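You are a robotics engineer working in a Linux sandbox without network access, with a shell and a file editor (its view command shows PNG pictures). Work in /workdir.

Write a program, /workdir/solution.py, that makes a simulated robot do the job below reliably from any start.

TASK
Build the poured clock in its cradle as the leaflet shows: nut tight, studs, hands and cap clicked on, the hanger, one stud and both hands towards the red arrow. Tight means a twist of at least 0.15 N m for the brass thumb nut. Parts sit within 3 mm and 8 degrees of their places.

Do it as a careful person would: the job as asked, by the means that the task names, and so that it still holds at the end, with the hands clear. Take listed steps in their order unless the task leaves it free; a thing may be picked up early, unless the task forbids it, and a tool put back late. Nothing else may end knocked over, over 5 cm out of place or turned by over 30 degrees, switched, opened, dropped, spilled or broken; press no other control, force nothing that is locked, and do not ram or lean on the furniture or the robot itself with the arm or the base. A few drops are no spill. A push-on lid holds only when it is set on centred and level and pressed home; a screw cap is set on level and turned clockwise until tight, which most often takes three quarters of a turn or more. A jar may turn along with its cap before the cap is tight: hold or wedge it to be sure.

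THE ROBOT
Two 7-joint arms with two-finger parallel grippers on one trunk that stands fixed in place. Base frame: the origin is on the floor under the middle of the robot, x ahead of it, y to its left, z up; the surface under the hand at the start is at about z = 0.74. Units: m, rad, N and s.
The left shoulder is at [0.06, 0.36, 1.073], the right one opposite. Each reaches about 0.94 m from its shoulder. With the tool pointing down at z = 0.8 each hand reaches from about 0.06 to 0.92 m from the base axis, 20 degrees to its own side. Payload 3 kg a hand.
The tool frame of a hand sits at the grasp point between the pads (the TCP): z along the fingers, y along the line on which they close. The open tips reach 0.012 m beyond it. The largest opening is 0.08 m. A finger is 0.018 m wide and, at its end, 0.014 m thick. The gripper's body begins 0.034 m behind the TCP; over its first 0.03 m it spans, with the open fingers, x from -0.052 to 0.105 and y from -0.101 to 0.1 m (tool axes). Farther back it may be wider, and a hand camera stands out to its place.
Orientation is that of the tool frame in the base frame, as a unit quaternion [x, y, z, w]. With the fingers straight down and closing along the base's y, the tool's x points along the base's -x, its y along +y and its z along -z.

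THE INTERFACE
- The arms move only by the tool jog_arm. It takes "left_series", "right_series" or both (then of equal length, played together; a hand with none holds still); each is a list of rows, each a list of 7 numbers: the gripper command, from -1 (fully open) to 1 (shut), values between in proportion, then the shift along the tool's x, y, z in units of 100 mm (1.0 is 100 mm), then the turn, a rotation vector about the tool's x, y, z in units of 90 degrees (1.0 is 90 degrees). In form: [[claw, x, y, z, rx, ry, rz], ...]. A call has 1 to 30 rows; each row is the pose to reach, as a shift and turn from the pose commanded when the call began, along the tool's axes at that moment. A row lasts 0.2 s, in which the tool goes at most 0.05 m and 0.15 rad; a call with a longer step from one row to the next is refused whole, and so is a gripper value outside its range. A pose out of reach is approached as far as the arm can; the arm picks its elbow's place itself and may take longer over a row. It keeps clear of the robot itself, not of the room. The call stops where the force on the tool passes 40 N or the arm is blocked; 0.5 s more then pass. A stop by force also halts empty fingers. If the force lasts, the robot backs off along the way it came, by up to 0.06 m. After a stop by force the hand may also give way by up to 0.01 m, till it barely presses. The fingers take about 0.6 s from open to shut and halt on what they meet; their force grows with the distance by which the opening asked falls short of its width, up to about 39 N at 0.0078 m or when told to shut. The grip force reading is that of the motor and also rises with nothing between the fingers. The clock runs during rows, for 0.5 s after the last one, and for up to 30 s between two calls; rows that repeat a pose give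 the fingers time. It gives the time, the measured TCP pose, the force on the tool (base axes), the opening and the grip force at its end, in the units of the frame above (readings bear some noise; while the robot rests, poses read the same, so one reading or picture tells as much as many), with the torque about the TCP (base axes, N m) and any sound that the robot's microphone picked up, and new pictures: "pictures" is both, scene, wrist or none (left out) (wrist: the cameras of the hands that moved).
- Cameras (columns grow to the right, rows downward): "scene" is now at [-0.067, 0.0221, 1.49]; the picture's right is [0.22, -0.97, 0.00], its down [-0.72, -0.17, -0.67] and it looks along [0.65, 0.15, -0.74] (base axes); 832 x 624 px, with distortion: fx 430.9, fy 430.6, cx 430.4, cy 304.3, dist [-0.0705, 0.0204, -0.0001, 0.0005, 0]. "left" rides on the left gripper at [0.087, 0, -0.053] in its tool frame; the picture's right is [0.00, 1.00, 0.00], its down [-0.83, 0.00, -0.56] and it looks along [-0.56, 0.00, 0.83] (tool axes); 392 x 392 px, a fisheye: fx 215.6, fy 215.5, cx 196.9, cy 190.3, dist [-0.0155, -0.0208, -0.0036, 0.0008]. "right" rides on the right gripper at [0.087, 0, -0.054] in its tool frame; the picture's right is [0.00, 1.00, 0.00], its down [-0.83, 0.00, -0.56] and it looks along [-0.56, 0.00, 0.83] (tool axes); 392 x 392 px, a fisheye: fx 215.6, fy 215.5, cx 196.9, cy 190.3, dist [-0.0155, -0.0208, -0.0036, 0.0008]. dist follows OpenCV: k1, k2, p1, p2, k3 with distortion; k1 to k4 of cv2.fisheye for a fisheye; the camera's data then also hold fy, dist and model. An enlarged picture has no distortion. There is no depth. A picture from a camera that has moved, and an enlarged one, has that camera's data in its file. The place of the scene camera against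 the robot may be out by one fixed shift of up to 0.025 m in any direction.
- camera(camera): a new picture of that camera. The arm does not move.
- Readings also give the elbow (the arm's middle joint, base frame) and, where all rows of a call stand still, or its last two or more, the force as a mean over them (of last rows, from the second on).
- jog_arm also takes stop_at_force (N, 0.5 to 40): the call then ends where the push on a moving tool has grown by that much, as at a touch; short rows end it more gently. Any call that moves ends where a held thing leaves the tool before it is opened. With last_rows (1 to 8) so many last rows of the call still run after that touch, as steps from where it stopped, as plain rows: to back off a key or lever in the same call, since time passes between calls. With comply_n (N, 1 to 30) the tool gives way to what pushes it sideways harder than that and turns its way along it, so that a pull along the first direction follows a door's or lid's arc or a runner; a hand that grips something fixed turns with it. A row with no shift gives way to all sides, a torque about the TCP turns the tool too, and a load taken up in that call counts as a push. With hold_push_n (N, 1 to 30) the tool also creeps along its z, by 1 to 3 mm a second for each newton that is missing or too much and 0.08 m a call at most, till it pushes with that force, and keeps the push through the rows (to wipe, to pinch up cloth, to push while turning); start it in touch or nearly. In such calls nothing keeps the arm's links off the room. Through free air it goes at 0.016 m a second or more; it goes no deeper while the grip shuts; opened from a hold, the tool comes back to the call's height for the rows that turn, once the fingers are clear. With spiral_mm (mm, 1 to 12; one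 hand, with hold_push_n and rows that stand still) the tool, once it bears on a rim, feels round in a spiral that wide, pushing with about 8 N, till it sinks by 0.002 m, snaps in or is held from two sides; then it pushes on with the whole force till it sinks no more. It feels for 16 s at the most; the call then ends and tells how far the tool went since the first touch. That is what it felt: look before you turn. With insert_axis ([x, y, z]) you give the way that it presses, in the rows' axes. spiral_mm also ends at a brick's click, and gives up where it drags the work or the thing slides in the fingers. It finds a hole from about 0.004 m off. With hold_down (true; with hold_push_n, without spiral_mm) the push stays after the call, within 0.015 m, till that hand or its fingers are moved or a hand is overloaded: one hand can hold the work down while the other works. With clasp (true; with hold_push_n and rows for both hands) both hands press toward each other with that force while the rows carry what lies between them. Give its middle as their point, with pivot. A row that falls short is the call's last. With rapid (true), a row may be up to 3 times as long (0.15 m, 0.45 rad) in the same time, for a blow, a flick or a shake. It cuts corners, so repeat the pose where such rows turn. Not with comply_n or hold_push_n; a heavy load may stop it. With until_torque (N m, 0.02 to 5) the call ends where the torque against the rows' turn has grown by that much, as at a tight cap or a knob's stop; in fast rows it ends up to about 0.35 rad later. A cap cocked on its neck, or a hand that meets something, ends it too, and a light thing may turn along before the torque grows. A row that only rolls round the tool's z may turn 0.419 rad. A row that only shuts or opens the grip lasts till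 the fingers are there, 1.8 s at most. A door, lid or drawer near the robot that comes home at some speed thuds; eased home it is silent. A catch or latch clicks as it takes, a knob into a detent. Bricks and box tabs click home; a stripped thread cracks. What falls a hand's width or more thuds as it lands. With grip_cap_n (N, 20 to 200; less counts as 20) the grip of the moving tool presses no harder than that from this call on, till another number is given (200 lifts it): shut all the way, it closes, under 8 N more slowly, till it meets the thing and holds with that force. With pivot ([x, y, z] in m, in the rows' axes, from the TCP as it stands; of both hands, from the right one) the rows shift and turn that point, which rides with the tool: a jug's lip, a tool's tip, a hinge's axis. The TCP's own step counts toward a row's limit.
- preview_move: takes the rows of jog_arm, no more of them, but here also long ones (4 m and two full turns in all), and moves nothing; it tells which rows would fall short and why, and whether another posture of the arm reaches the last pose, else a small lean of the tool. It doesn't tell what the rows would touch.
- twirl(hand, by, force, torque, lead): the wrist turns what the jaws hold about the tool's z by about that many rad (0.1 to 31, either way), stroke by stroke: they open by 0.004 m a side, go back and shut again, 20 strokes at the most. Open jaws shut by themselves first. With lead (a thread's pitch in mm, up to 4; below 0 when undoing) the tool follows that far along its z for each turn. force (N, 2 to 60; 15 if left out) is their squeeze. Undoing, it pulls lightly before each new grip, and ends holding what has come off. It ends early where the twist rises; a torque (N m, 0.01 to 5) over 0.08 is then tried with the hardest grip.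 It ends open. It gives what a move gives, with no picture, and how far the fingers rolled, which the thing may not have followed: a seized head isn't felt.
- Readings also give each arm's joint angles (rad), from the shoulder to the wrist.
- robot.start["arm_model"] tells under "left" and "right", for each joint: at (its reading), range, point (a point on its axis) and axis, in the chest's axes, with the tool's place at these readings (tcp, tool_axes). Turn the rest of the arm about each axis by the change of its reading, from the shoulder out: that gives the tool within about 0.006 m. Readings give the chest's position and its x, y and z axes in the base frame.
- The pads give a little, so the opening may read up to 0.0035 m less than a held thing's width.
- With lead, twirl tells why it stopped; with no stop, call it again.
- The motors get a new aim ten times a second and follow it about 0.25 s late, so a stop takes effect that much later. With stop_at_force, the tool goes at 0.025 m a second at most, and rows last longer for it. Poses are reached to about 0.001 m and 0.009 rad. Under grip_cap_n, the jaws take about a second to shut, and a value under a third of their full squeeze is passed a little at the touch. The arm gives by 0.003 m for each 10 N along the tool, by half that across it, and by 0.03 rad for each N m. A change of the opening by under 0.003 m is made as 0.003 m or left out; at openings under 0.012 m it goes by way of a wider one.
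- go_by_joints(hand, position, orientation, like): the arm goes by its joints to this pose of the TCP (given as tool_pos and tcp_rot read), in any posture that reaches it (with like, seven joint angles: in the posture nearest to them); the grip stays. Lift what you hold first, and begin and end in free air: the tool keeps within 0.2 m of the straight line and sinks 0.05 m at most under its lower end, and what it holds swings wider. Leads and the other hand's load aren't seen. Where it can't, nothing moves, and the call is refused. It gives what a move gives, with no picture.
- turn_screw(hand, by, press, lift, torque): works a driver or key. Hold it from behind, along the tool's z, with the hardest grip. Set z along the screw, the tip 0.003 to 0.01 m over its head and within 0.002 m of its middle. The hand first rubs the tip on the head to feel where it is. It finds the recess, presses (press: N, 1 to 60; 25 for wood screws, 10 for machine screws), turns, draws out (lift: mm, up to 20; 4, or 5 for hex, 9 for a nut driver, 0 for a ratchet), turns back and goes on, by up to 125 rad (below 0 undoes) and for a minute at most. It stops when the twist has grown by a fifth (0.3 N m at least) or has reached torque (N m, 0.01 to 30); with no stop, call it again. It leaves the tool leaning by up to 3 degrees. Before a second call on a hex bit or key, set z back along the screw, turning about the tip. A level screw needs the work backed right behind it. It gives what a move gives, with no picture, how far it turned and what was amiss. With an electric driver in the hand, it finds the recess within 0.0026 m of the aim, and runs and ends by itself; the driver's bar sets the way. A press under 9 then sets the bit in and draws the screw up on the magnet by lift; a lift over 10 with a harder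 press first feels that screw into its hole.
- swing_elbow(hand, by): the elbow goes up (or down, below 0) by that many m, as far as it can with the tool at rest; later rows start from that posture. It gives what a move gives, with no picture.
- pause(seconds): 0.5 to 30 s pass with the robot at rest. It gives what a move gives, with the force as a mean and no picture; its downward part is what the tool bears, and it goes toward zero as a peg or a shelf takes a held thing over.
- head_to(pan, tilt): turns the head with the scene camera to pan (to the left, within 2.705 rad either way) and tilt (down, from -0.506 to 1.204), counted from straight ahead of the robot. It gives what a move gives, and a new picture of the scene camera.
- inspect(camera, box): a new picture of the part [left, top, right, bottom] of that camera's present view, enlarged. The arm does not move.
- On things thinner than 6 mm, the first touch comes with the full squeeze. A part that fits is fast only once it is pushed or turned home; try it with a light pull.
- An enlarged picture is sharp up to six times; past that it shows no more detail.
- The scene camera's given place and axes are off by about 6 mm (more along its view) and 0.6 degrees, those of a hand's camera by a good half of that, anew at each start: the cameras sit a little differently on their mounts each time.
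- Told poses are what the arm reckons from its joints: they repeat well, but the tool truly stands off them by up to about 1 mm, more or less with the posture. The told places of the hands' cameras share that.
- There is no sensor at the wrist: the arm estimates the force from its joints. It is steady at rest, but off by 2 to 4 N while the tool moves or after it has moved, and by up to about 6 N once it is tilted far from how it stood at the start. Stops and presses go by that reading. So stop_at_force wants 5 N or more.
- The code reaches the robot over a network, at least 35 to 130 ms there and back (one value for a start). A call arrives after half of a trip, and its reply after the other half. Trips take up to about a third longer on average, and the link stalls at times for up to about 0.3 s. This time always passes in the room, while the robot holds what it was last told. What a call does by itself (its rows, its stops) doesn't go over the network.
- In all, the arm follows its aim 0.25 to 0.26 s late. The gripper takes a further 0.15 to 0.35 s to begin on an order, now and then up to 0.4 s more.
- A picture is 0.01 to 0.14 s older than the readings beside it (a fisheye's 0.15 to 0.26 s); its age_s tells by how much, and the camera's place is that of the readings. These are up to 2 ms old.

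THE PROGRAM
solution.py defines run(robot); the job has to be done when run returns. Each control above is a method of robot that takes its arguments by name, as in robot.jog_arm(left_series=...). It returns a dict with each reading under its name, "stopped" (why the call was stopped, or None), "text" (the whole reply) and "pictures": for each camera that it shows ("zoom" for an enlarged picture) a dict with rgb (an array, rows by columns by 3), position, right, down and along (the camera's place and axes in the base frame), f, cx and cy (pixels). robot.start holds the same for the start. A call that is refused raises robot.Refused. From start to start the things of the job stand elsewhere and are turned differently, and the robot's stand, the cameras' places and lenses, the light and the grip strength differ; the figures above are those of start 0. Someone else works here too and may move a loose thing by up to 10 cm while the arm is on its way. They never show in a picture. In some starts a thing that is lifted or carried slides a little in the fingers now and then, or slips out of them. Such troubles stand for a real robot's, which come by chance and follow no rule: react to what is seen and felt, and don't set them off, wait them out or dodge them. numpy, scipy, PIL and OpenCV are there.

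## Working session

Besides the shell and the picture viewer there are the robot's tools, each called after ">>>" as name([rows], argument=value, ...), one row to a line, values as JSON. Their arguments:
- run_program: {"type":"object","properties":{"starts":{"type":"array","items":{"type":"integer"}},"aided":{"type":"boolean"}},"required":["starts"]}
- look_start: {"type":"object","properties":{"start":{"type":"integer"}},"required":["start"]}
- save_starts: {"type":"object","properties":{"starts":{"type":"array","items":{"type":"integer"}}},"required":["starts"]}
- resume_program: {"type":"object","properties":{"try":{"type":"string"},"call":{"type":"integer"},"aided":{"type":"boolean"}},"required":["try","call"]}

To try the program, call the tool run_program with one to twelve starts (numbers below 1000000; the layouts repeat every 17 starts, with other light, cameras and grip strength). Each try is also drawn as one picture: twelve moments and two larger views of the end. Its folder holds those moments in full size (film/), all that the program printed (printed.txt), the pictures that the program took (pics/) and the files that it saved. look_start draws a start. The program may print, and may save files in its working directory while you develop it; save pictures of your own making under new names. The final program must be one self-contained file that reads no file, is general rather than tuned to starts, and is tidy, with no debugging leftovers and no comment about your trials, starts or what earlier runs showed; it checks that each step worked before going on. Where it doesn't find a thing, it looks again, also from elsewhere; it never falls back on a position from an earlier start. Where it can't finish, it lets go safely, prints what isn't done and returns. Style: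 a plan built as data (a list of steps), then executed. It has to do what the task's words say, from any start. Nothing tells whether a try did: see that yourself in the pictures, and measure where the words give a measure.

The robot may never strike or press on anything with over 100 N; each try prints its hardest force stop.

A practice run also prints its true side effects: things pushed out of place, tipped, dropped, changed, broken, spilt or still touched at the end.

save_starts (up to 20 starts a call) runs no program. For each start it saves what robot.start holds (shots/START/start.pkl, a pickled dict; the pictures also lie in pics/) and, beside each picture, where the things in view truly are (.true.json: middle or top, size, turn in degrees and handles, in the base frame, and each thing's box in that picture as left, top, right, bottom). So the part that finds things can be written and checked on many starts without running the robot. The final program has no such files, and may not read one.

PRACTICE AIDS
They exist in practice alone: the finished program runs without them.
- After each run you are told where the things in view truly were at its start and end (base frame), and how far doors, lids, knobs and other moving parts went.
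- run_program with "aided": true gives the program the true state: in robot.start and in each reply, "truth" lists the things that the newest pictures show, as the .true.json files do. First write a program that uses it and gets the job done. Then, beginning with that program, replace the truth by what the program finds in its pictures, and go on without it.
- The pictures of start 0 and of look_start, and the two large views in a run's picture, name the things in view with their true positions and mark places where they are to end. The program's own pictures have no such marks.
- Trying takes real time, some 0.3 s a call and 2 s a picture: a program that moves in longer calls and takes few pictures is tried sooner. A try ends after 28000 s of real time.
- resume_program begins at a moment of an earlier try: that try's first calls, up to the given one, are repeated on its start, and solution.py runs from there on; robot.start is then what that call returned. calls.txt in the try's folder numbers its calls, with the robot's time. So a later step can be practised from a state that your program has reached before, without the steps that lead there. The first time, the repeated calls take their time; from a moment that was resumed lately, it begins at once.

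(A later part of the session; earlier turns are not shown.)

>>> run_program(starts=[4,8,15,102,103,104,105,107,108,109,111,112], aided=true)

```text
start 4: the program ran to its end; ended at 1223 s after 666 calls; force stops 0; side effects: none; picture: runs/047_start4/film.png
truly, at the start (base frame, m): clock cradle middle [0.694, 0.036, 0.763], turned 104.0 degrees; black clock movement middle [0.513, 0.298, 0.773], turned 48.0 degrees; poured clock face middle [0.676, 0.331, 0.782], turned -97.0 degrees; brass thumb nut middle [0.397, -0.166, 0.744], turned -25.0 degrees; brass hour stud middle [0.739, -0.278, 0.756], turned 111.0 degrees; brass hour stud middle [0.671, -0.357, 0.756], turned -138.0 degrees; brass hour stud middle [0.824, -0.305, 0.756], turned 127.0 degrees; brass hour stud middle [0.711, -0.239, 0.756], turned 102.0 degrees; short yellow hand middle [0.64, -0.185, 0.759], turned -90.0 degrees; long white hand middle [0.649, -0.245, 0.759], turned -90.0 degrees; red centre cap middle [0.686, -0.169, 0.753], turned -86.0 degrees; clock face board middle [0.627, 0.337, 0.759], turned -97.0 degrees; clock leaflet middle [0.947, 0.043, 0.873], turned -90.0 degrees; clock hand board middle [0.678, -0.25, 0.749], turned -90.0 degrees
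truly, at the end (base frame, m): clock cradle middle [0.695, 0.037, 0.763], turned 104.0 degrees; black clock movement middle [0.701, 0.038, 0.794], turned 104.0 degrees; poured clock face middle [0.709, 0.04, 0.789], turned -77.0 degrees; brass thumb nut middle [0.71, 0.04, 0.796], turned -14.0 degrees; brass hour stud middle [0.693, 0.109, 0.794], turned 143.0 degrees; brass hour stud middle [0.726, -0.029, 0.794], turned -111.0 degrees; brass hour stud middle [0.64, 0.024, 0.794], turned 157.0 degrees; brass hour stud middle [0.778, 0.057, 0.794], turned 115.0 degrees; short yellow hand middle [0.692, 0.036, 0.805], turned 103.0 degrees; long white hand middle [0.684, 0.034, 0.811], turned 104.0 degrees; red centre cap middle [0.71, 0.04, 0.818], turned -102.0 degrees; clock face board middle [0.627, 0.337, 0.759], turned -97.0 degrees
The clock is built.

start 8: the program ran to its end; ended at 1186 s after 520 calls; force stops 0; side effects: none; picture: runs/047_start8/film.png
truly, at the start (base frame, m): clock cradle middle [0.756, 0.108, 0.763], turned -14.0 degrees; black clock movement middle [0.503, 0.332, 0.768], turned 131.0 degrees; poured clock face middle [0.745, 0.414, 0.782], turned -96.0 degrees; brass thumb nut middle [0.592, -0.136, 0.753], turned -121.0 degrees; brass hour stud middle [0.701, -0.089, 0.756], turned -61.0 degrees; brass hour stud middle [0.863, -0.103, 0.756], turned -124.0 degrees; brass hour stud middle [0.781, -0.284, 0.756], turned 47.0 degrees; short yellow hand middle [0.681, -0.124, 0.759], turned -89.0 degrees; long white hand middle [0.691, -0.184, 0.759], turned -89.0 degrees; red centre cap middle [0.752, -0.148, 0.753], turned 152.0 degrees; clock hand board middle [0.72, -0.189, 0.749], turned -89.0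 degrees; clock face board middle [0.695, 0.42, 0.759], turned -96.0 degrees
truly, at the end (base frame, m): clock cradle middle [0.756, 0.108, 0.763], turned -14.0 degrees; black clock movement middle [0.754, 0.102, 0.794], turned -14.0 degrees; poured clock face middle [0.751, 0.094, 0.789], turned -103.0 degrees; brass thumb nut middle [0.751, 0.094, 0.796], turned -108.0 degrees; brass hour stud middle [0.82, 0.078, 0.794], turned 2.0 degrees; brass hour stud middle [0.735, 0.025, 0.794], turned -93.0 degrees; brass hour stud middle [0.768, 0.163, 0.794], turned 77.0 degrees; brass hour stud middle [0.682, 0.11, 0.794], turned -172.0 degrees; short yellow hand middle [0.756, 0.111, 0.805], turned -15.0 degrees; long white hand middle [0.758, 0.12, 0.811], turned -14.0 degrees; red centre cap middle [0.751, 0.094, 0.818], turned 168.0 degrees
movement into the nest, hanger to the arrow: the movement is not where it was seen
second stud clicked in: the left arm fell short
The clock is built.

start 15: the program ran to its end; ended at 1052 s after 484 calls; force stops 0; side effects: none; picture: runs/047_start15/film.png
truly, at the start (base frame, m): clock cradle middle [0.741, -0.081, 0.763], turned 160.0 degrees; black clock movement middle [0.621, 0.129, 0.773], turned -173.0 degrees; poured clock face middle [0.766, 0.26, 0.782], turned -82.0 degrees; brass thumb nut middle [0.684, -0.314, 0.753], turned -167.0 degrees; brass hour stud middle [0.813, -0.486, 0.747], turned -30.0 degrees; brass hour stud middle [0.867, -0.398, 0.756], turned 32.0 degrees; brass hour stud middle [0.759, -0.397, 0.756], turned -141.0 degrees; brass hour stud middle [0.794, -0.426, 0.756], turned -117.0 degrees; short yellow hand middle [0.74, -0.285, 0.759], turned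 -90.0 degrees; long white hand middle [0.749, -0.345, 0.759], turned -90.0 degrees; red centre cap middle [0.805, -0.302, 0.753], turned -47.0 degrees; clock face board middle [0.716, 0.254, 0.759], turned -82.0 degrees
truly, at the end (base frame, m): clock cradle middle [0.741, -0.081, 0.763], turned 160.0 degrees; black clock movement middle [0.742, -0.075, 0.794], turned 160.0 degrees; poured clock face middle [0.745, -0.067, 0.789], turned -112.0 degrees; brass thumb nut middle [0.745, -0.067, 0.796], turned -156.0 degrees; brass hour stud middle [0.718, -0.133, 0.794], turned -142.0 degrees; brass hour stud middle [0.679, -0.04, 0.794], turned 56.0 degrees; brass hour stud middle [0.81, -0.094, 0.794], turned -119.0 degrees; brass hour stud middle [0.772, -0.001, 0.794], turned -89.0 degrees; short yellow hand middle [0.739, -0.084, 0.805], turned 161.0 degrees; long white hand middle [0.736, -0.092, 0.811], turned 160.0 degrees; red centre cap middle [0.745, -0.067, 0.818], turned -22.0 degrees
The clock is built.

start 102: the program ran to its end; ended at 1169 s after 548 calls; force stops 1, the hardest at 43 N; side effects: none; picture: runs/047_start102/film.png
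truly, at the start (base frame, m): clock cradle middle [0.697, 0.156, 0.763], turned 82.0 degrees; black clock movement middle [0.519, 0.472, 0.773], turned 141.0 degrees; poured clock face middle [0.715, 0.483, 0.782], turned -91.0 degrees; brass thumb nut middle [0.518, -0.181, 0.749], turned -162.0 degrees; brass hour stud middle [0.682, -0.274, 0.747], turned 53.0 degrees; brass hour stud middle [0.643, -0.219, 0.756], turned 173.0 degrees; brass hour stud middle [0.749, -0.214, 0.756], turned 124.0 degrees; brass hour stud middle [0.65, -0.114, 0.756], turned -118.0 degrees; short yellow hand middle [0.64, -0.085, 0.759], turned -90.0 degrees; long white hand middle [0.649, -0.145, 0.759], turned -90.0 degrees; red centre cap middle [0.696, -0.203, 0.753], turned -131.0 degrees; clock hand board middle [0.678, -0.15, 0.749], turned -90.0 degrees; clock face board middle [0.665, 0.484, 0.759], turned -91.0 degrees; clock leaflet middle [0.946, 0.094, 0.873], turned -89.0 degrees
truly, at the end (base frame, m): clock cradle middle [0.697, 0.156, 0.763], turned 82.0 degrees; black clock movement middle [0.703, 0.155, 0.794], turned 82.0 degrees; poured clock face middle [0.713, 0.154, 0.789], turned -100.0 degrees; brass thumb nut middle [0.712, 0.154, 0.796], turned 174.0 degrees; brass hour stud middle [0.7, 0.084, 0.794], turned -5.0 degrees; brass hour stud middle [0.725, 0.224, 0.794], turned -145.0 degrees; brass hour stud middle [0.643, 0.166, 0.794], turned 144.0 degrees; brass hour stud middle [0.783, 0.141, 0.794], turned -52.0 degrees; short yellow hand middle [0.694, 0.157, 0.805], turned 81.0 degrees; long white hand middle [0.686, 0.158, 0.811], turned 81.0 degrees; red centre cap middle [0.712, 0.154, 0.818], turned -108.0 degrees; clock face board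 middle [0.665, 0.484, 0.759], turned -91.0 degrees
nut tight, a stud hole to the arrow: the nut has slipped out of the fingers
The clock is built.

start 103: the program ran to its end; ended at 1076 s after 474 calls; force stops 0; side effects: none; picture: runs/047_start103/film.png
truly, at the start (base frame, m): clock cradle middle [0.645, 0.154, 0.763], turned -64.0 degrees; black clock movement middle [0.381, 0.334, 0.764], turned 19.0 degrees; poured clock face middle [0.728, 0.45, 0.782], turned -90.0 degrees; brass thumb nut middle [0.571, -0.244, 0.753], turned 12.0 degrees; brass hour stud middle [0.72, -0.219, 0.756], turned -16.0 degrees; brass hour stud middle [0.697, -0.051, 0.756], turned 0.0 degrees; brass hour stud middle [0.617, -0.249, 0.756], turned 145.0 degrees; brass hour stud middle [0.74, -0.298, 0.746], turned 28.0 degrees; short yellow hand middle [0.634, -0.081, 0.759], turned -92.0 degrees; long white hand middle [0.641, -0.142, 0.759], turned -92.0 degrees; clock face board middle [0.678, 0.45, 0.759], turned -90.0 degrees; clock hand board middle [0.669, -0.148, 0.749], turned -92.0 degrees; clock leaflet middle [0.941, 0.169, 0.873], turned -90.0 degrees
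truly, at the end (base frame, m): clock cradle middle [0.646, 0.154, 0.763], turned -64.0 degrees; black clock movement middle [0.64, 0.151, 0.794], turned -64.0 degrees; poured clock face middle [0.632, 0.147, 0.789], turned -66.0 degrees; brass thumb nut middle [0.632, 0.147, 0.796], turned 30.0 degrees; brass hour stud middle [0.603, 0.212, 0.794], turned 5.0 degrees; brass hour stud middle [0.661, 0.083, 0.794], turned -34.0 degrees; brass hour stud middle [0.697, 0.176, 0.794], turned 171.0 degrees; brass hour stud middle [0.567, 0.118, 0.794], turned -156.0 degrees; short yellow hand middle [0.648, 0.155, 0.805], turned -63.0 degrees; long white hand middle [0.656, 0.159, 0.811], turned -63.0 degrees; red centre cap middle [0.632, 0.147, 0.818], turned 116.0 degrees; clock face board middle [0.678, 0.45, 0.759], turned -90.0 degrees
second stud clicked in: the stud is not where it was seen
The clock is built.

start 104: the program ran to its end; ended at 1133 s after 481 calls; force stops 0; side effects: none; picture: runs/047_start104/film.png
truly, at the start (base frame, m): clock cradle middle [0.724, 0.07, 0.763], turned -105.0 degrees; black clock movement middle [0.605, 0.279, 0.773], turned 64.0 degrees; poured clock face middle [0.76, 0.345, 0.782], turned -85.0 degrees; brass thumb nut middle [0.632, -0.375, 0.75], turned -14.0 degrees; brass hour stud middle [0.74, -0.202, 0.756], turned 3.0 degrees; brass hour stud middle [0.815, -0.148, 0.756], turned -149.0 degrees; short yellow hand middle [0.675, -0.189, 0.759], turned -86.0 degrees; long white hand middle [0.689, -0.248, 0.759], turned -86.0 degrees; red centre cap middle [0.806, -0.34, 0.753], turned -164.0 degrees; clock hand board middle [0.718, -0.251, 0.749], turned -86.0 degrees; clock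 face board middle [0.71, 0.341, 0.759], turned -85.0 degrees
truly, at the end (base frame, m): clock cradle middle [0.724, 0.07, 0.763], turned -105.0 degrees; black clock movement middle [0.718, 0.072, 0.794], turned -105.0 degrees; poured clock face middle [0.71, 0.075, 0.789], turned -106.0 degrees; brass thumb nut middle [0.709, 0.074, 0.796], turned -89.0 degrees; brass hour stud middle [0.778, 0.054, 0.794], turned 11.0 degrees; brass hour stud middle [0.69, 0.006, 0.794], turned -76.0 degrees; brass hour stud middle [0.73, 0.143, 0.794], turned -74.0 degrees; brass hour stud middle [0.642, 0.095, 0.794], turned -15.0 degrees; short yellow hand middle [0.727, 0.07, 0.805], turned -105.0 degrees; long white hand middle [0.735, 0.068, 0.811], turned -104.0 degrees; red centre cap middle [0.709, 0.074, 0.818], turned -136.0 degrees
The clock is built.

start 105: the program ran to its end; ended at 955 s after 450 calls; force stops 0; side effects: none; picture: runs/047_start105/film.png
truly, at the start (base frame, m): clock cradle middle [0.678, 0.0, 0.763], turned -90.0 degrees; black clock movement middle [0.503, 0.188, 0.769], turned 115.0 degrees; poured clock face middle [0.728, 0.3, 0.782], turned -90.0 degrees; brass thumb nut middle [0.567, -0.256, 0.753], turned 158.0 degrees; brass hour stud middle [0.761, -0.281, 0.756], turned -11.0 degrees; brass hour stud middle [0.815, -0.264, 0.756], turned -17.0 degrees; brass hour stud middle [0.695, -0.299, 0.756], turned 93.0 degrees; brass hour stud middle [0.683, -0.198, 0.756], turned -173.0 degrees; short yellow hand middle [0.633, -0.233, 0.759], turned -98.0 degrees; long white hand middle [0.634, -0.294, 0.759], turned -98.0 degrees; red centre cap middle [0.735, -0.32, 0.753], turned -162.0 degrees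; clock hand board middle [0.662, -0.303, 0.749], turned -98.0 degrees; clock face board middle [0.678, 0.3, 0.759], turned -90.0 degrees
truly, at the end (base frame, m): clock cradle middle [0.678, 0.0, 0.763], turned -90.0 degrees; black clock movement middle [0.672, -0.001, 0.794], turned -90.0 degrees; poured clock face middle [0.662, 0.0, 0.789], turned -91.0 degrees; brass thumb nut middle [0.663, -0.001, 0.796], turned 152.0 degrees; brass hour stud middle [0.661, -0.071, 0.794], turned 17.0 degrees; brass hour stud middle [0.592, 0.002, 0.794], turned 13.0 degrees; brass hour stud middle [0.664, 0.071, 0.794], turned 123.0 degrees; brass hour stud middle [0.733, -0.002, 0.794], turned -163.0 degrees; short yellow hand middle [0.681, -0.001, 0.805], turned -91.0 degrees; long white hand middle [0.69, -0.001, 0.811], turned -90.0 degrees; red centre cap middle [0.663, -0.001, 0.818], turned -133.0 degrees
The clock is built.

start 107: the program ran to its end; ended at 1106 s after 525 calls; force stops 0; side effects: none; picture: runs/047_start107/film.png
truly, at the start (base frame, m): clock cradle middle [0.747, 0.002, 0.763], turned 0.0 degrees; black clock movement middle [0.568, 0.279, 0.772], turned -101.0 degrees; poured clock face middle [0.774, 0.276, 0.782], turned -89.0 degrees; brass thumb nut middle [0.564, -0.25, 0.749], turned 13.0 degrees; brass hour stud middle [0.666, -0.212, 0.756], turned -35.0 degrees; brass hour stud middle [0.791, -0.406, 0.756], turned -45.0 degrees; short yellow hand middle [0.686, -0.243, 0.759], turned -92.0 degrees; long white hand middle [0.693, -0.303, 0.759], turned -92.0 degrees; clock face board middle [0.724, 0.274, 0.759], turned -89.0 degrees; clock hand board middle [0.721, -0.309, 0.749], turned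 -92.0 degrees
truly, at the end (base frame, m): clock cradle middle [0.747, 0.003, 0.763], turned 0.0 degrees; black clock movement middle [0.747, -0.003, 0.794], turned 0.0 degrees; poured clock face middle [0.747, -0.012, 0.789], turned -91.0 degrees; brass thumb nut middle [0.747, -0.012, 0.796], turned -65.0 degrees; brass hour stud middle [0.748, 0.059, 0.794], turned -134.0 degrees; brass hour stud middle [0.745, -0.083, 0.794], turned 178.0 degrees; brass hour stud middle [0.817, -0.014, 0.794], turned -69.0 degrees; brass hour stud middle [0.676, -0.01, 0.794], turned -14.0 degrees; short yellow hand middle [0.747, 0.006, 0.805], turned 0.0 degrees; long white hand middle [0.747, 0.015, 0.811], turned 0.0 degrees; red centre cap middle [0.747, -0.012, 0.818], turned -145.0 degrees
The clock is built.

start 108: the program ran to its end; ended at 1314 s after 584 calls; force stops 1, the hardest at 40 N; side effects: none; picture: runs/047_start108/film.png
truly, at the start (base frame, m): clock cradle middle [0.686, -0.07, 0.763], turned 90.0 degrees; black clock movement middle [0.539, 0.274, 0.773], turned 166.0 degrees; poured clock face middle [0.7, 0.333, 0.782], turned -100.0 degrees; brass thumb nut middle [0.395, -0.247, 0.744], turned -66.0 degrees; brass hour stud middle [0.842, -0.361, 0.746], turned 92.0 degrees; brass hour stud middle [0.738, -0.201, 0.756], turned -161.0 degrees; brass hour stud middle [0.752, -0.285, 0.756], turned 69.0 degrees; brass hour stud middle [0.785, -0.42, 0.747], turned -42.0 degrees; short yellow hand middle [0.64, -0.235, 0.759], turned -90.0 degrees; long white hand middle [0.649, -0.295, 0.759], turned -90.0 degrees; red centre cap middle [0.724, -0.281, 0.753], turned -14.0 degrees; clock face board middle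 [0.651, 0.342, 0.759], turned -100.0 degrees; clock hand board middle [0.678, -0.3, 0.749], turned -90.0 degrees
truly, at the end (base frame, m): clock cradle middle [0.688, -0.071, 0.763], turned 90.0 degrees; black clock movement middle [0.694, -0.072, 0.794], turned 90.0 degrees; poured clock face middle [0.702, -0.072, 0.789], turned -94.0 degrees; brass thumb nut middle [0.703, -0.072, 0.796], turned -85.0 degrees; brass hour stud middle [0.631, -0.067, 0.794], turned -152.0 degrees; brass hour stud middle [0.773, -0.077, 0.794], turned 163.0 degrees; brass hour stud middle [0.707, -0.001, 0.794], turned 102.0 degrees; brass hour stud middle [0.697, -0.142, 0.794], turned -125.0 degrees; short yellow hand middle [0.685, -0.071, 0.805], turned 89.0 degrees; long white hand middle [0.676, -0.072, 0.811], turned 91.0 degrees; red centre cap middle [0.703, -0.072, 0.818], turned 16.0 degrees; clock face board middle [0.651, 0.343, 0.759], turned -100.0 degrees
nut tight, a stud hole to the arrow: the nut is not where it was seen
nut tight, a stud hole to the arrow: the face has turned away from the arrow
The clock is built.

start 109: the program ran to its end; ended at 1024 s after 454 calls; force stops 0; side effects: none; picture: runs/047_start109/film.png
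truly, at the start (base frame, m): clock cradle middle [0.641, 0.084, 0.763], turned -114.0 degrees; black clock movement middle [0.35, 0.274, 0.764], turned 46.0 degrees; poured clock face middle [0.728, 0.35, 0.782], turned -90.0 degrees; brass thumb nut middle [0.545, -0.333, 0.753], turned 19.0 degrees; brass hour stud middle [0.719, -0.199, 0.756], turned 24.0 degrees; brass hour stud middle [0.757, -0.334, 0.756], turned 119.0 degrees; brass hour stud middle [0.645, -0.15, 0.756], turned -38.0 degrees; brass hour stud middle [0.788, -0.351, 0.756], turned 89.0 degrees; short yellow hand middle [0.637, -0.178, 0.759], turned -92.0 degrees; long white hand middle [0.645, -0.239, 0.759], turned -92.0 degrees; red centre cap middle [0.634, -0.287, 0.753], turned 179.0 degrees; clock face board middle [0.678, 0.35, 0.759], turned -90.0 degrees
truly, at the end (base frame, m): clock cradle middle [0.641, 0.084, 0.763], turned -114.0 degrees; black clock movement middle [0.636, 0.087, 0.794], turned -114.0 degrees; poured clock face middle [0.628, 0.09, 0.789], turned -115.0 degrees; brass thumb nut middle [0.628, 0.09, 0.796], turned 36.0 degrees; brass hour stud middle [0.658, 0.154, 0.794], turned 47.0 degrees; brass hour stud middle [0.598, 0.026, 0.794], turned 154.0 degrees; brass hour stud middle [0.692, 0.06, 0.794], turned -76.0 degrees; brass hour stud middle [0.564, 0.12, 0.794], turned 52.0 degrees; short yellow hand middle [0.644, 0.083, 0.805], turned -115.0 degrees; long white hand middle [0.652, 0.08, 0.811], turned -114.0 degrees; red centre cap middle [0.628, 0.09, 0.818], turned -145.0 degrees
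The clock is built.

start 111: the program ran to its end; ended at 1023 s after 468 calls; force stops 0; side effects: none; picture: runs/047_start111/film.png
truly, at the start (base frame, m): clock cradle middle [0.697, -0.054, 0.763], turned 77.0 degrees; black clock movement middle [0.53, 0.182, 0.773], turned 7.0 degrees; poured clock face middle [0.728, 0.262, 0.782], turned -89.0 degrees; brass thumb nut middle [0.527, -0.252, 0.753], turned -3.0 degrees; brass hour stud middle [0.692, -0.357, 0.756], turned -123.0 degrees; brass hour stud middle [0.738, -0.37, 0.756], turned 172.0 degrees; brass hour stud middle [0.754, -0.221, 0.746], turned -38.0 degrees; brass hour stud middle [0.684, -0.323, 0.756], turned 32.0 degrees; short yellow hand middle [0.627, -0.297, 0.759], turned -93.0 degrees; long white hand middle [0.633, -0.357, 0.759], turned -93.0 degrees; red centre cap middle [0.745, -0.337, 0.753], turned -70.0 degrees; clock hand board middle [0.661, -0.364, 0.749], turned -93.0 degrees; clock face board middle [0.678, 0.261, 0.759], turned -89.0 degrees
truly, at the end (base frame, m): clock cradle middle [0.698, -0.054, 0.763], turned 77.0 degrees; black clock movement middle [0.703, -0.056, 0.794], turned 76.0 degrees; poured clock face middle [0.711, -0.058, 0.789], turned -104.0 degrees; brass thumb nut middle [0.712, -0.058, 0.796], turned -6.0 degrees; brass hour stud middle [0.728, 0.011, 0.794], turned -89.0 degrees; brass hour stud middle [0.642, -0.041, 0.794], turned 164.0 degrees; brass hour stud middle [0.695, -0.127, 0.794], turned -117.0 degrees; brass hour stud middle [0.78, -0.074, 0.794], turned 137.0 degrees; short yellow hand middle [0.643, -0.262, 0.751], turned -64.0 degrees; long white hand middle [0.634, -0.358, 0.759],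 turned -93.0 degrees; red centre cap middle [0.746, -0.338, 0.753], turned -70.0 degrees; clock hand board middle [0.662, -0.365, 0.749], turned -93.0 degrees
yellow hand clicked on, to the arrow: the yellow hand has slipped out of the fingers
yellow hand clicked on, to the arrow: something is in the way at the yellow hand
yellow hand clicked on, to the arrow: something is in the way at the yellow hand
yellow hand clicked on, to the arrow: something is in the way at the yellow hand
yellow hand clicked on, to the arrow: something is in the way at the yellow hand
yellow hand clicked on, to the arrow: something is in the way at the yellow hand
yellow hand clicked on, to the arrow: something is in the way at the yellow hand
Not done: yellow hand clicked on, to the arrow; white hand clicked on, to the arrow; cap clicked on

start 112: the program ran to its end; ended at 1120 s after 530 calls; force stops 0; side effects: none; picture: runs/047_start112/film.png
truly, at the start (base frame, m): clock cradle middle [0.638, 0.122, 0.763], turned -5.0 degrees; black clock movement middle [0.562, 0.411, 0.77], turned 97.0 degrees; poured clock face middle [0.781, 0.493, 0.782], turned -91.0 degrees; brass thumb nut middle [0.529, -0.141, 0.753], turned -79.0 degrees; brass hour stud middle [0.62, -0.19, 0.756], turned -174.0 degrees; brass hour stud middle [0.7, -0.062, 0.756], turned -64.0 degrees; brass hour stud middle [0.745, -0.128, 0.756], turned 147.0 degrees; brass hour stud middle [0.841, -0.243, 0.747], turned -142.0 degrees; short yellow hand middle [0.64, -0.085, 0.759], turned -90.0 degrees; long white hand middle [0.649, -0.145, 0.759], turned -90.0 degrees; red centre cap middle [0.712, -0.209, 0.753], turned -26.0 degrees; clock hand board middle [0.678, -0.15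, 0.749], turned -90.0 degrees
truly, at the end (base frame, m): clock cradle middle [0.638, 0.122, 0.763], turned -5.0 degrees; black clock movement middle [0.637, 0.116, 0.794], turned -5.0 degrees; poured clock face middle [0.636, 0.106, 0.789], turned -98.0 degrees; brass thumb nut middle [0.636, 0.107, 0.796], turned -70.0 degrees; brass hour stud middle [0.706, 0.096, 0.794], turned -153.0 degrees; brass hour stud middle [0.646, 0.177, 0.794], turned -71.0 degrees; brass hour stud middle [0.626, 0.036, 0.794], turned 170.0 degrees; brass hour stud middle [0.566, 0.117, 0.794], turned -102.0 degrees; short yellow hand middle [0.638, 0.125, 0.805], turned -6.0 degrees; long white hand middle [0.639, 0.134, 0.811], turned -6.0 degrees; red centre cap middle [0.636, 0.107, 0.818], turned 0.0 degrees
The clock is built.
```

```bash
cd /workdir; W=190 X='survey' dev/lg 047_start111 8 8 | head -34; grep -B2 -A3 "passed i" runs/047_start10[28]/log.txt | sed 's/  */ /g; s/runs.047_//; s/.log.txt//' | cut -c1-150; grep -B4 "fell short" runs/047_start8/log.txt | cut -c1-200; for r in runs/047*; do echo "== $r: $(grep 'skew ' $r/log.txt | grep -v obs | awk '{printf "%s ", $2}')"; done
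```

```text
=== step 8 at call 336 real 879s: yellow hand clicked on, to the arrow
 obs79 ident s0.93 [609,-296.5 757.2] y-3.1 t0.2 d[-1.8 0.5 0.2] || yellow[627, -297, 759]y-3t0 white[633, -357, 759]y-3t0
 route 0.2s right cost 1.97 mid [0,0,9.6] pick [609,-296.5 768.8] hd -3 ln 0 rl 0 place [712.6 -57.5 816.1] hd 167 ln 0 rl 0
 obs81 spot<sight s0.90 [609.1 -296.4 756.8] y-3.1 t0.7 d[0,0.1 0.4] || yellow[627, -297, 759]y-3t0 white[633, -357, 759]y-3t0
 obs82 spot<sight s0.89 [609,-296.4 757.2] y-3.1 t0.6 d[0,0,0.4] || yellow[627, -297, 759]y-3t0 white[633, -357, 759]y-3t0
351 810s lower<pick r [608.5 -296.6 777.1] hd -3 ln 0 rl 0 F[-1,-2,3] w26.1 
352 811s lower<pick r [609.2 -296.6 768.7] hd -3 ln 0 rl 0 F[-1,0,2] w26.1 
 !! stopped in row 5 (right hand): the held thing left the tool; the commanded pose is now the measured one
>>> yellow hand clicked on, to the arrow: the yellow hand has slipped out of the fingers
 obs83 ident s0.91 [625.6 -269.9 749,] y25.2 t0.7 d[4.9 -5.4 -8,] || yellow[642, -261, 751]y25t0 white[633, -357, 759]y-3t0
 route 0.2s right cost 3.61 mid [0,0,11.7] pick [625.6 -270,762.8] hd 25 ln 0 rl 1 place [712.6 -57.5 818.2] hd 167 ln 0 rl 0
 obs85 spot<sight s0.89 [626.4 -269.6 748.9] y25.4 t0.7 d[0.8 0.3 0.1] || yellow[642, -261, 751]y25t0 white[633, -357, 759]y-3t0
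 obs86 spot<sight s0.90 [626.1 -269.5 748.6] y25.4 t0.5 d[0.3 0.1 0.3] || yellow[642, -261, 751]y25t0 white[633, -357, 759]y-3t0
372 848s lower<pick r [625.7 -269.4 770.3] hd 25 ln 0 rl 1 F[-1,-1,1] w26.1 
373 849s lower<pick r [626.3 -269.5 769.3] hd 25 ln 0 rl 1 F[-1,-1,2] w26.1 TOUCH
>>> yellow hand clicked on, to the arrow: something is in the way at the yellow hand
 obs87 ident s0.90 [626.7 -270,748.6] y25.8 t0.3 d[7,-3.6 -8.4] || yellow[642, -261, 751]y25t0 white[633, -357, 759]y-3t0
 route 0.2s right cost 3.08 mid [0,0,11] pick [626.6 -270,762,] hd 26 ln 0 rl 0 place [712.6 -57.5 817.5] hd 167 ln 0 rl 0
 obs89 spot<sight s0.89 [625.8 -269.7 748.4] y25.3 t0.8 d[0.9 0.3 0.3] || yellow[642, -261, 751]y25t0 white[633, -357, 759]y-3t0
 obs90 spot<sight s0.90 [625.8 -269.9 749,] y25.4 t0.7 d[0,0.2 0.7] || yellow[642, -261, 751]y25t0 white[633, -357, 759]y-3t0
391 883s lower<pick r [625.8 -269.8 770.3] hd 26 ln 0 rl 0 F[-1,-1,0] w25.7 
392 885s lower<pick r [626,-269.7 768.9] hd 26 ln 0 rl 0 F[0,-1,0] w25.7 TOUCH
>>> yellow hand clicked on, to the arrow: something is in the way at the yellow hand
 obs91 ident s0.90 [626.3 -269.9 749.1] y25.5 t0.1 d[5.5 -3.5 -7.9] || yellow[642, -262, 751]y25t0 white[633, -358, 759]y-3t0
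 route 0.2s right cost 3.06 mid [0,0,11] pick [626.2 -269.9 762,] hd 25 ln 0 rl 0 place [712.6 -57.5 817.5] hd 167 ln 0 rl 0
 obs93 spot<sight s0.88 [626.7 -269.8 748.9] y25.5 t0.5 d[0.5 0.1 0.2] || yellow[642, -262, 751]y25t0 white[633, -358, 759]y-3t0
 obs94 spot<sight s0.90 [626.6 -269.9 748.6] y25.6 t0.3 d[0.1 0.1 0.3] || yellow[642, -262, 751]y25t0 white[633, -358, 759]y-3t0
409 916s lower<pick r [626.7 -270,769.9] hd 26 ln 0 rl 0 F[-1,-1,1] w25.7 
410 917s lower<pick r [626.5 -269.9 768.9] hd 26 ln 0 rl 0 F[0,0,0] w25.7 TOUCH
>>> yellow hand clicked on, to the arrow: something is in the way at the yellow hand
 obs95 ident s0.91 [626.1 -270.3 749.5] y25.3 t0.3 d[5.4 -3.9 -7.5] || yellow[642, -262, 751]y26t0 white[633, -358, 759]y-3t0
 route 0.2s right cost 3.08 mid [0,0,11] pick [626.1 -270.4 762,] hd 25 ln 0 rl 0 place [712.6 -57.5 817.5] hd 167 ln 0 rl 0
 obs97 spot<sight s0.89 [626.1 -270.2 748.8] y25.4 t1.0 d[0,0.1 0.7] || yellow[642, -262, 751]y26t0 white[633, -358, 759]y-3t0
 obs98 spot<sight s0.90 [626.1 -270.4 749.1] y25.4 t0.9 d[0,0.2 0.4] || yellow[642, -262, 751]y26t0 white[633, -358, 759]y-3t0
start102-238 609s press<click_on l [737.3 148.8 809.7] hd -99 ln 0 rl 6 F[-7. 2. 35.] w79.4 
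start102-239 610s press<click_on l [737.2 148.8 809.7] hd -99 ln -0 rl 6 F[-5. 2. 38.] w79.4 
start102:240 611s press<click_on l [738.3 148.9 809.6] hd -99 ln 0 rl 6 F[ 0. -1. 2.] w79.9 stopped in row 2 (left hand): the force on the tool passed
start102-241 612s rise<press l [737.5 149. 838.8] hd -99 ln 0 rl 6 F[-0. 0. -1.] w79.9 
start102-242 614s travel<click_on l [735.8 150.1 842. ] hd -99 ln -0 rl 3 F[ 1. -2. -1.] w79.9 J[ 0.1 0.8 0.2 1.6 -0.2 0.8 -1.3] e1.25
start102- obs53 spot<glance s0.77 [783. 142.5 792.8] yaw -8.6 tilt 0.1 d[ 0.5 -0.5 0.1] || stud[783, 142, 794]y39t0 face[713, 154, 789]y-9t0
   survey cra:[755 93] fac:[759 96] stu:[744 95],[283 376],[862 -101],[891 -132],[780 -282],[283 343] yel:[666 -124] whi:[669 -184] cap:[751 -147]
215 574s travel<examine l [340.1 308.1 822.2] hd -4 ln 0 rl -0 F[ 1. -0.  0.] w80.0   J[-0.7 -0.1  1.1  3.   0.7  0.2 -0.3] e1.39
217 576s travel<examine l [307.8 351.4 815.2] hd -4 ln 0 rl 0 F[ 0. -0.  1.] w80.0   J[-1.  -0.8  1.7  3.   1.6  0.8 -1. ] e1.28
   !! left hand out of reach, approached as far as the arm can: row 6 (row 6: joint 4 at its end (1 is at the shoulder); short by 0.008 m and 0.0 rad)
>>> second stud clicked in: the left arm fell short
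== runs/047_start102: -10.5 0.0 -0.0 
== runs/047_start103: -31.5 0.5 -1.5 
== runs/047_start104: 1.5 -1.0 -0.0 
== runs/047_start105: -4.0 -0.5 -0.0 
== runs/047_start107: -13.5 -0.0 0.5 
== runs/047_start108: -15.5 -5.0 -3.0 -2.0 -4.0 -3.5 -2.0 -1.5 -3.0 
== runs/047_start109: -4.5 -1.0 -1.0 
== runs/047_start111: -8.0 -0.0 2.0 
== runs/047_start112: -15.5 -0.5 -1.5 
== runs/047_start15: 4.0 -0.5 -0.5 
== runs/047_start4: -24.0 -6.0 -2.5 -1.0 1.0 
== runs/047_start8: -21.0 0.0 1.5 
```

```bash
cd /workdir; ls; wc -l src/*; ls dev; ls -d runs/* tries/* 2>/dev/null | tail -20
```

```text
dev
pics
runs
shots
solution.py
src
start0
  108 src/a_base.py
  169 src/b_vision.py
  116 src/c_parts.py
  285 src/d_arm.py
  167 src/e_survey.py
   84 src/f_plan.py
  761 src/g_job.py
 1690 total
cal.py
core.py
data.py
e1.py
e10.py
e11.py
e12.py
e13.py
e2.py
e3.py
e4.py
e5.py
e6.py
e7.py
e8.py
e9.py
ed.py
face_ok.py
hook.py
hook0.py
kin.py
lg
lib.py
lib0.py
mk
mont.py
ob
t1.py
t10.py
t11.py
t12.py
t13.py
t14.py
t15.py
t16.py
t17.py
t18.py
t2.py
t20.py
t21.py
t22.py
t23.py
t24.py
t25.py
t26.py
t27.py
t28.py
t29.py
t29b.py
t3.py
t4.py
t5.py
t6.py
t7.py
t8.py
t9.py
vis.py
x_press.py
xp
runs/046_start1
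runs/046_start14
runs/046_start15
runs/046_start16
runs/046_start2
runs/046_start3
runs/046_start4
runs/046_start8
runs/047_start102
runs/047_start103
runs/047_start104
runs/047_start105
runs/047_start107
runs/047_start108
runs/047_start109
runs/047_start111
runs/047_start112
runs/047_start15
runs/047_start4
runs/047_start8
```

```bash
cd /workdir; cat src/a_base.py src/b_vision.py
```

```text
"""Builds the poured clock in its cradle, in the order of the leaflet.

The head camera finds the things roughly, the hand cameras measure them, and a small planner picks
the arm and the grasp for each part. Lengths are in m; the sizes of the parts are written in mm.
"""
from collections import namedtuple
from contextlib import suppress
from itertools import accumulate, chain, islice, product

import cv2
import numpy as np
from scipy.linalg import block_diag
from scipy.optimize import least_squares
from scipy.spatial.transform import Rotation

MM = 0.001
DEG = np.pi / 180
UP = np.array([0.0, 0.0, 1.0])
DOWN = np.diag([-1.0, 1.0, -1.0])  # a tool that points down, its camera towards the robot
TABLE = 0.74  # about; each thing's height is measured
norm = np.linalg.norm


class Trouble(Exception):
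    """A step did not go as it should and has to be tried again."""


# ---------------------------------------------------------------- geometry

def turn(x=0.0, y=0.0, z=0.0):
    """The matrix of a rotation vector."""
    return cv2.Rodrigues(np.array([x, y, z], float))[0]


def rotvec(rot):
    return Rotation.from_matrix(rot).as_rotvec()


def level(angle):
    """The level unit vector at this angle."""
    return np.array([np.cos(angle), np.sin(angle), 0.0])


def bearing(vector):
    return np.arctan2(vector[1], vector[0])


def wrap(angle, period=2 * np.pi):
    return (angle + period / 2) % period - period / 2


def off_ray(eye, through, point):
    """How far a point lies off the ray from the eye through another one."""
    return norm(np.cross(through - eye, point - eye)) / norm(through - eye)


def attitude(heading, lean=0.0):
    """A tool whose camera looks along the heading and whose fingers lean that way."""
    return turn(z=heading) @ turn(y=-lean) @ DOWN


class Pose:
    """A place and an orientation. Calling it maps points from its frame to the outer one."""

    def __init__(self, at=(0, 0, 0), rot=np.eye(3)):
        self.at, self.rot = np.array(at, float), np.array(rot, float)

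    def __call__(self, points):
        return np.asarray(points) @ self.rot.T + self.at

    def __matmul__(self, other):
        return Pose(self(other.at), self.rot @ other.rot)

    def __add__(self, shift):
        return Pose(self.at + shift, self.rot)

    @property
    def inverse(self):
        return Pose(-self.at @ self.rot, self.rot.T)

    @property
    def yaw(self):
        return bearing(self.rot[:, 0])

    @property
    def tilt(self):
        return np.arccos(np.clip(self.rot[2, 2], -1, 1))


def flat(at, yaw=0.0):
    return Pose(at, turn(z=yaw))


def drum(radius, *heights, at=(0, 0), count=40):
    """Rings round an upright axis, from sizes in mm."""
    return MM * np.array([radius * level(angle) + [*at, height] for height in heights
                          for angle in np.arange(count) * 2 * np.pi / count])


def block(xs, ys, zs):
    """All points of a grid, from sizes in mm."""
    return MM * np.array(list(product(xs, ys, zs)), float)


def padded(points, margin):
    """The points with a margin (mm) round each."""
    return (points[:, None] + block(*[[-0.8 * margin, 0.8 * margin]] * 3)).reshape(-1, 3)



# ---------------------------------------------------------------- measuring in pictures

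CUES = {  # each is high on one kind of surface
    "brass": lambda r, g, b: np.maximum(1 - b / np.maximum(r, g), -0.1),
    "shiny brass": lambda r, g, b: np.maximum(CUES["brass"](r, g, b), (b - 195) / 80),  # it may mirror a lamp
    "yellow": lambda r, g, b: np.maximum(np.minimum(r, g) - b, 0) / 200,
    "red": lambda r, g, b: 1 - g / r,
    "white": lambda r, g, b: np.log(np.minimum(r, b)),
    "dark": lambda r, g, b: -0.5 * np.log(r + g + b),
    "blue": lambda r, g, b: np.minimum((b - r) / (b + r), 0.3),
    "hole": lambda r, g, b: -0.2 * np.log(np.maximum(b - 0.7 * r, 0) + 8),
}
Outline = namedtuple("Outline", "points normals cues")
Estimate = namedtuple("Estimate", "pose cov support")  # support: the share of the outline seen on edges


class View:
    """An enlarged picture and its camera."""

    def __init__(self, picture):
        self.camera = Pose(picture["position"], np.array([picture["right"], picture["down"], picture["along"]]).T)
        self.focal, self.middle = picture["f"], np.array([picture["cx"], picture["cy"]])
        self.rgb = cv2.GaussianBlur(picture["rgb"].astype(np.float32), (0, 0), 0.8) + 2
        self.maps = {}

    def project(self, points):
        local = (points - self.camera.at) @ self.camera.rot
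        return self.middle + self.focal * local[..., :2] / np.maximum(local[..., 2:], MM)

    def sample(self, points):
        """The colours at a grid of points, NaN where they are out of sight."""
        pixels = self.project(points).astype(np.float32)
        return cv2.remap(self.rgb, pixels, None, cv2.INTER_LINEAR, borderValue=(np.nan,) * 3)

    def pixel_size(self, point):
        return self.camera.inverse(point)[2] / self.focal

    def slopes(self, outline, pose):
        """How far each point of an outline moves outward (pixels) with the shifts and turns of the pose."""
        moves = (self.project(outline.points + 1e-5 * np.eye(3)[:, None]) - self.project(outline.points)) / 1e-5
        shifts = (moves * outline.normals).sum(2).T
        return np.hstack([shifts, np.cross(outline.points - pose.at, shifts)])

    def rim(self, solid):
        """The corners of a convex solid that make its silhouette, in order and closed."""
        order = cv2.convexHull(self.project(solid).astype(np.float32), returnPoints=False)[:, 0]
        return solid[np.r_[order, order[0]]]

    def blank(self, solids):
        """Rules out what these convex solids hide."""
        for solid in solids:
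            cv2.fillConvexPoly(self.rgb, self.project(self.rim(solid)).round().astype(np.int32), (np.nan,) * 3)
        self.maps = {}

    def outline(self, shape, pose, spacing=4):
        """Points along the edges of a shape: convex solids (or bare edges) with their cues, front ones last."""
        rims = [self.rim(pose(solid)) if len(solid) > 2 else pose(solid) for _, solid in shape]
        corners = [self.project(rim) for rim in rims]
        sides = [np.diff(ring, axis=0) for ring in corners]
        outward = [side[:, ::-1] * [1, -1] / (norm(side, axis=1, keepdims=True) + 1e-9) for side in sides]
        found = []
        for index, (cue, _) in enumerate(shape):
            way = np.r_[0, np.cumsum(norm(sides[index], axis=1))]
            marks = np.arange(spacing / 2, min(way[-1], 4000) if cue else 0, spacing)
            points = np.array([np.interp(marks, way, column) for column in rims[index].T]).T
            seen = np.ones(len(marks), bool)
            for other, (other_cue, solid) in enumerate(shape):
                if len(solid) > 2 and (other > index or other < index and other_cue == cue):
                    beyond = self.project(points) @ outward[other].T - (corners[other][1:] * outward[other]).sum(1)
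                    seen &= beyond.max(1) > 1.5
            normals = outward[index][np.searchsorted(way, marks[seen]) - 1]
            found.append((points[seen], normals, np.full(len(normals), cue or "")))
        return Outline(*(np.concatenate(column) for column in zip(*found)))

    def is_dazzled(self, shape, pose):
        """Tells whether a mirrored lamp whites out what is round a thing."""
        outline = self.outline(shape, pose)
        pixels = self.project(outline.points) + outline.normals * 2 * MM / self.pixel_size(pose.at)
        shades = cv2.remap(self.rgb.min(2), pixels[None].astype(np.float32), None, cv2.INTER_NEAREST, borderValue=np.nan)
        return (shades > 215).sum() > 0.5 * np.isfinite(shades).sum()

    def contrast(self, outline, pixels, gap):
        """The cue inside less the cue outside, at a row of pixels for each point. NaN where hidden."""
        values = np.zeros(pixels.shape[:2])
        for cue in set(outline.cues):
            if cue not in self.maps:
                self.maps[cue] = CUES[cue](*cv2.split(self.rgb))
            own = outline.cues == cue
            for sign in (1, -1):
                spots = (pixels[own] - sign * gap * outline.normals[own, None]).astype(np.float32)
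                values[own] += sign * cv2.remap(self.maps[cue], spots, None, cv2.INTER_LINEAR, borderValue=np.nan)
        return np.where(outline.cues[:, None] == "white", abs(values), values)  # shaded white may be the darker side

    def edges(self, outline, reach):
        """For each point of an outline, how far out the best edge lies (pixels) and how clear it is."""
        offsets = np.arange(-reach - 1, reach + 2)
        pixels = self.project(outline.points)[:, None] + offsets[:, None] * outline.normals[:, None]
        profile = self.contrast(outline, pixels, 1.5)
        visible = np.isfinite(profile[:, reach - 1:reach + 4]).all(1)
        profile = np.nan_to_num(profile)
        best = (profile * (1 - 0.6 * (offsets / (reach + 1)) ** 2))[:, 1:-1].argmax(1) + 1
        before, peak, after = (profile[np.arange(len(best)), best + step] for step in (-1, 0, 1))
        fraction = np.clip(0.5 * (after - before) / np.maximum(2 * peak - before - after, 1e-6), -1, 1)
        return offsets[best] + fraction, np.clip((peak - 0.02) / 0.06, 0, 1) * visible, visible


def guess(pose, shifts, turns):
    """An estimate that may be off by about these shifts (mm) and turns (degrees) along x, y and z."""
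    return Estimate(pose, np.diag(np.r_[np.ones(3) * shifts * MM, np.ones(3) * turns * DEG] ** 2), 0.0)


def widened(estimate, shifts):
    return estimate._replace(cov=estimate.cov + guess(None, shifts, 0).cov)


def nudged(pose, change):
    return Pose(pose.at + change[:3], turn(*change[3:]) @ pose.rot)


def search(view, shape, estimate):
    """Tries a grid of likely poses. Returns the one with the most contrast and the grid's step in pixels."""
    pose, root = estimate.pose, np.linalg.cholesky(estimate.cov)
    outline = view.outline(shape, pose, 6)
    if len(outline.points) < 6:
        raise Trouble("a thing is out of sight")
    _, sigmas, axes = np.linalg.svd(view.slopes(outline, pose) @ root, full_matrices=False)
    sigmas *= np.sqrt(2 / len(outline.points))
    step = 2
    while np.prod(2 * np.round(2.8 * sigmas / step) + 1) > 5000:
        step *= 1.1
    counts = np.round(2.8 * sigmas / step)
    grid = np.array(list(product(*(np.arange(-count, count + 1) for count in counts)))) * step / (sigmas + 1e-9)
    changes = grid @ axes @ root.T
    points = outline.points[:, None] + changes[:, :3] + np.cross(changes[:, 3:], outline.points[:, None] - pose.at)
    scores = np.clip(np.nan_to_num(view.contrast(outline, view.project(points), step)), -0.3, 0.3).sum(0)
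    return nudged(pose, changes[(scores * (1 - 0.012 * (grid ** 2).sum(1))).argmax()]), step


def observe(view, shape, estimate, blur=1.5):
    """Improves an estimate by pulling the outline of the shape onto the edges in a view.

    Blur makes a thing look larger or smaller all round, by about this many pixels. That swell is fitted too.
    """
    prior = estimate.cov + guess(None, 0.3, 0.05).cov
    pose, step = search(view, shape, estimate._replace(cov=prior))
    stiffness, swell = block_diag(np.linalg.inv(prior), blur ** -2), 0.0
    for reach in np.geomspace(max(2.5 * step, 1.5 * MM / view.pixel_size(pose.at)), 4, 7).round().astype(int):
        outline = view.outline(shape, pose)
        offsets, clear, visible = view.edges(outline, reach)
        slopes = np.c_[view.slopes(outline, pose), np.ones(len(offsets))]
        weights = clear / (1 + ((offsets - swell) / (0.4 * reach)) ** 2) ** 2 * 25 / (visible.sum() + 25)
        cov = np.linalg.inv(stiffness + slopes.T @ (weights[:, None] * slopes))
        back = np.r_[estimate.pose.at - pose.at, rotvec(estimate.pose.rot @ pose.rot.T), 0]
        *change, swell = cov @ (slopes.T @ (weights * offsets) + stiffness @ back)
        pose = nudged(pose, change)
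    return Estimate(pose, cov[:6, :6], (clear / (1 + ((offsets - swell) / 1.5) ** 4)).sum() / (visible.sum() + 5))


def likeliest(views, shape, guesses):
    """Follows each guess through all views and returns the estimate that explains them best."""
    results = []
    for first in guesses:
        steps = list(accumulate(views, lambda estimate, view: observe(view, shape, estimate), initial=first))[1:]
        moved = steps[-1].pose.at - first.pose.at
        support = np.mean([step.support for step in steps])
        results.append((support - 0.005 * moved[2] ** 2 / first.cov[2, 2], steps[-1]._replace(support=support)))
    return max(results, key=lambda result: result[0])[1]
```

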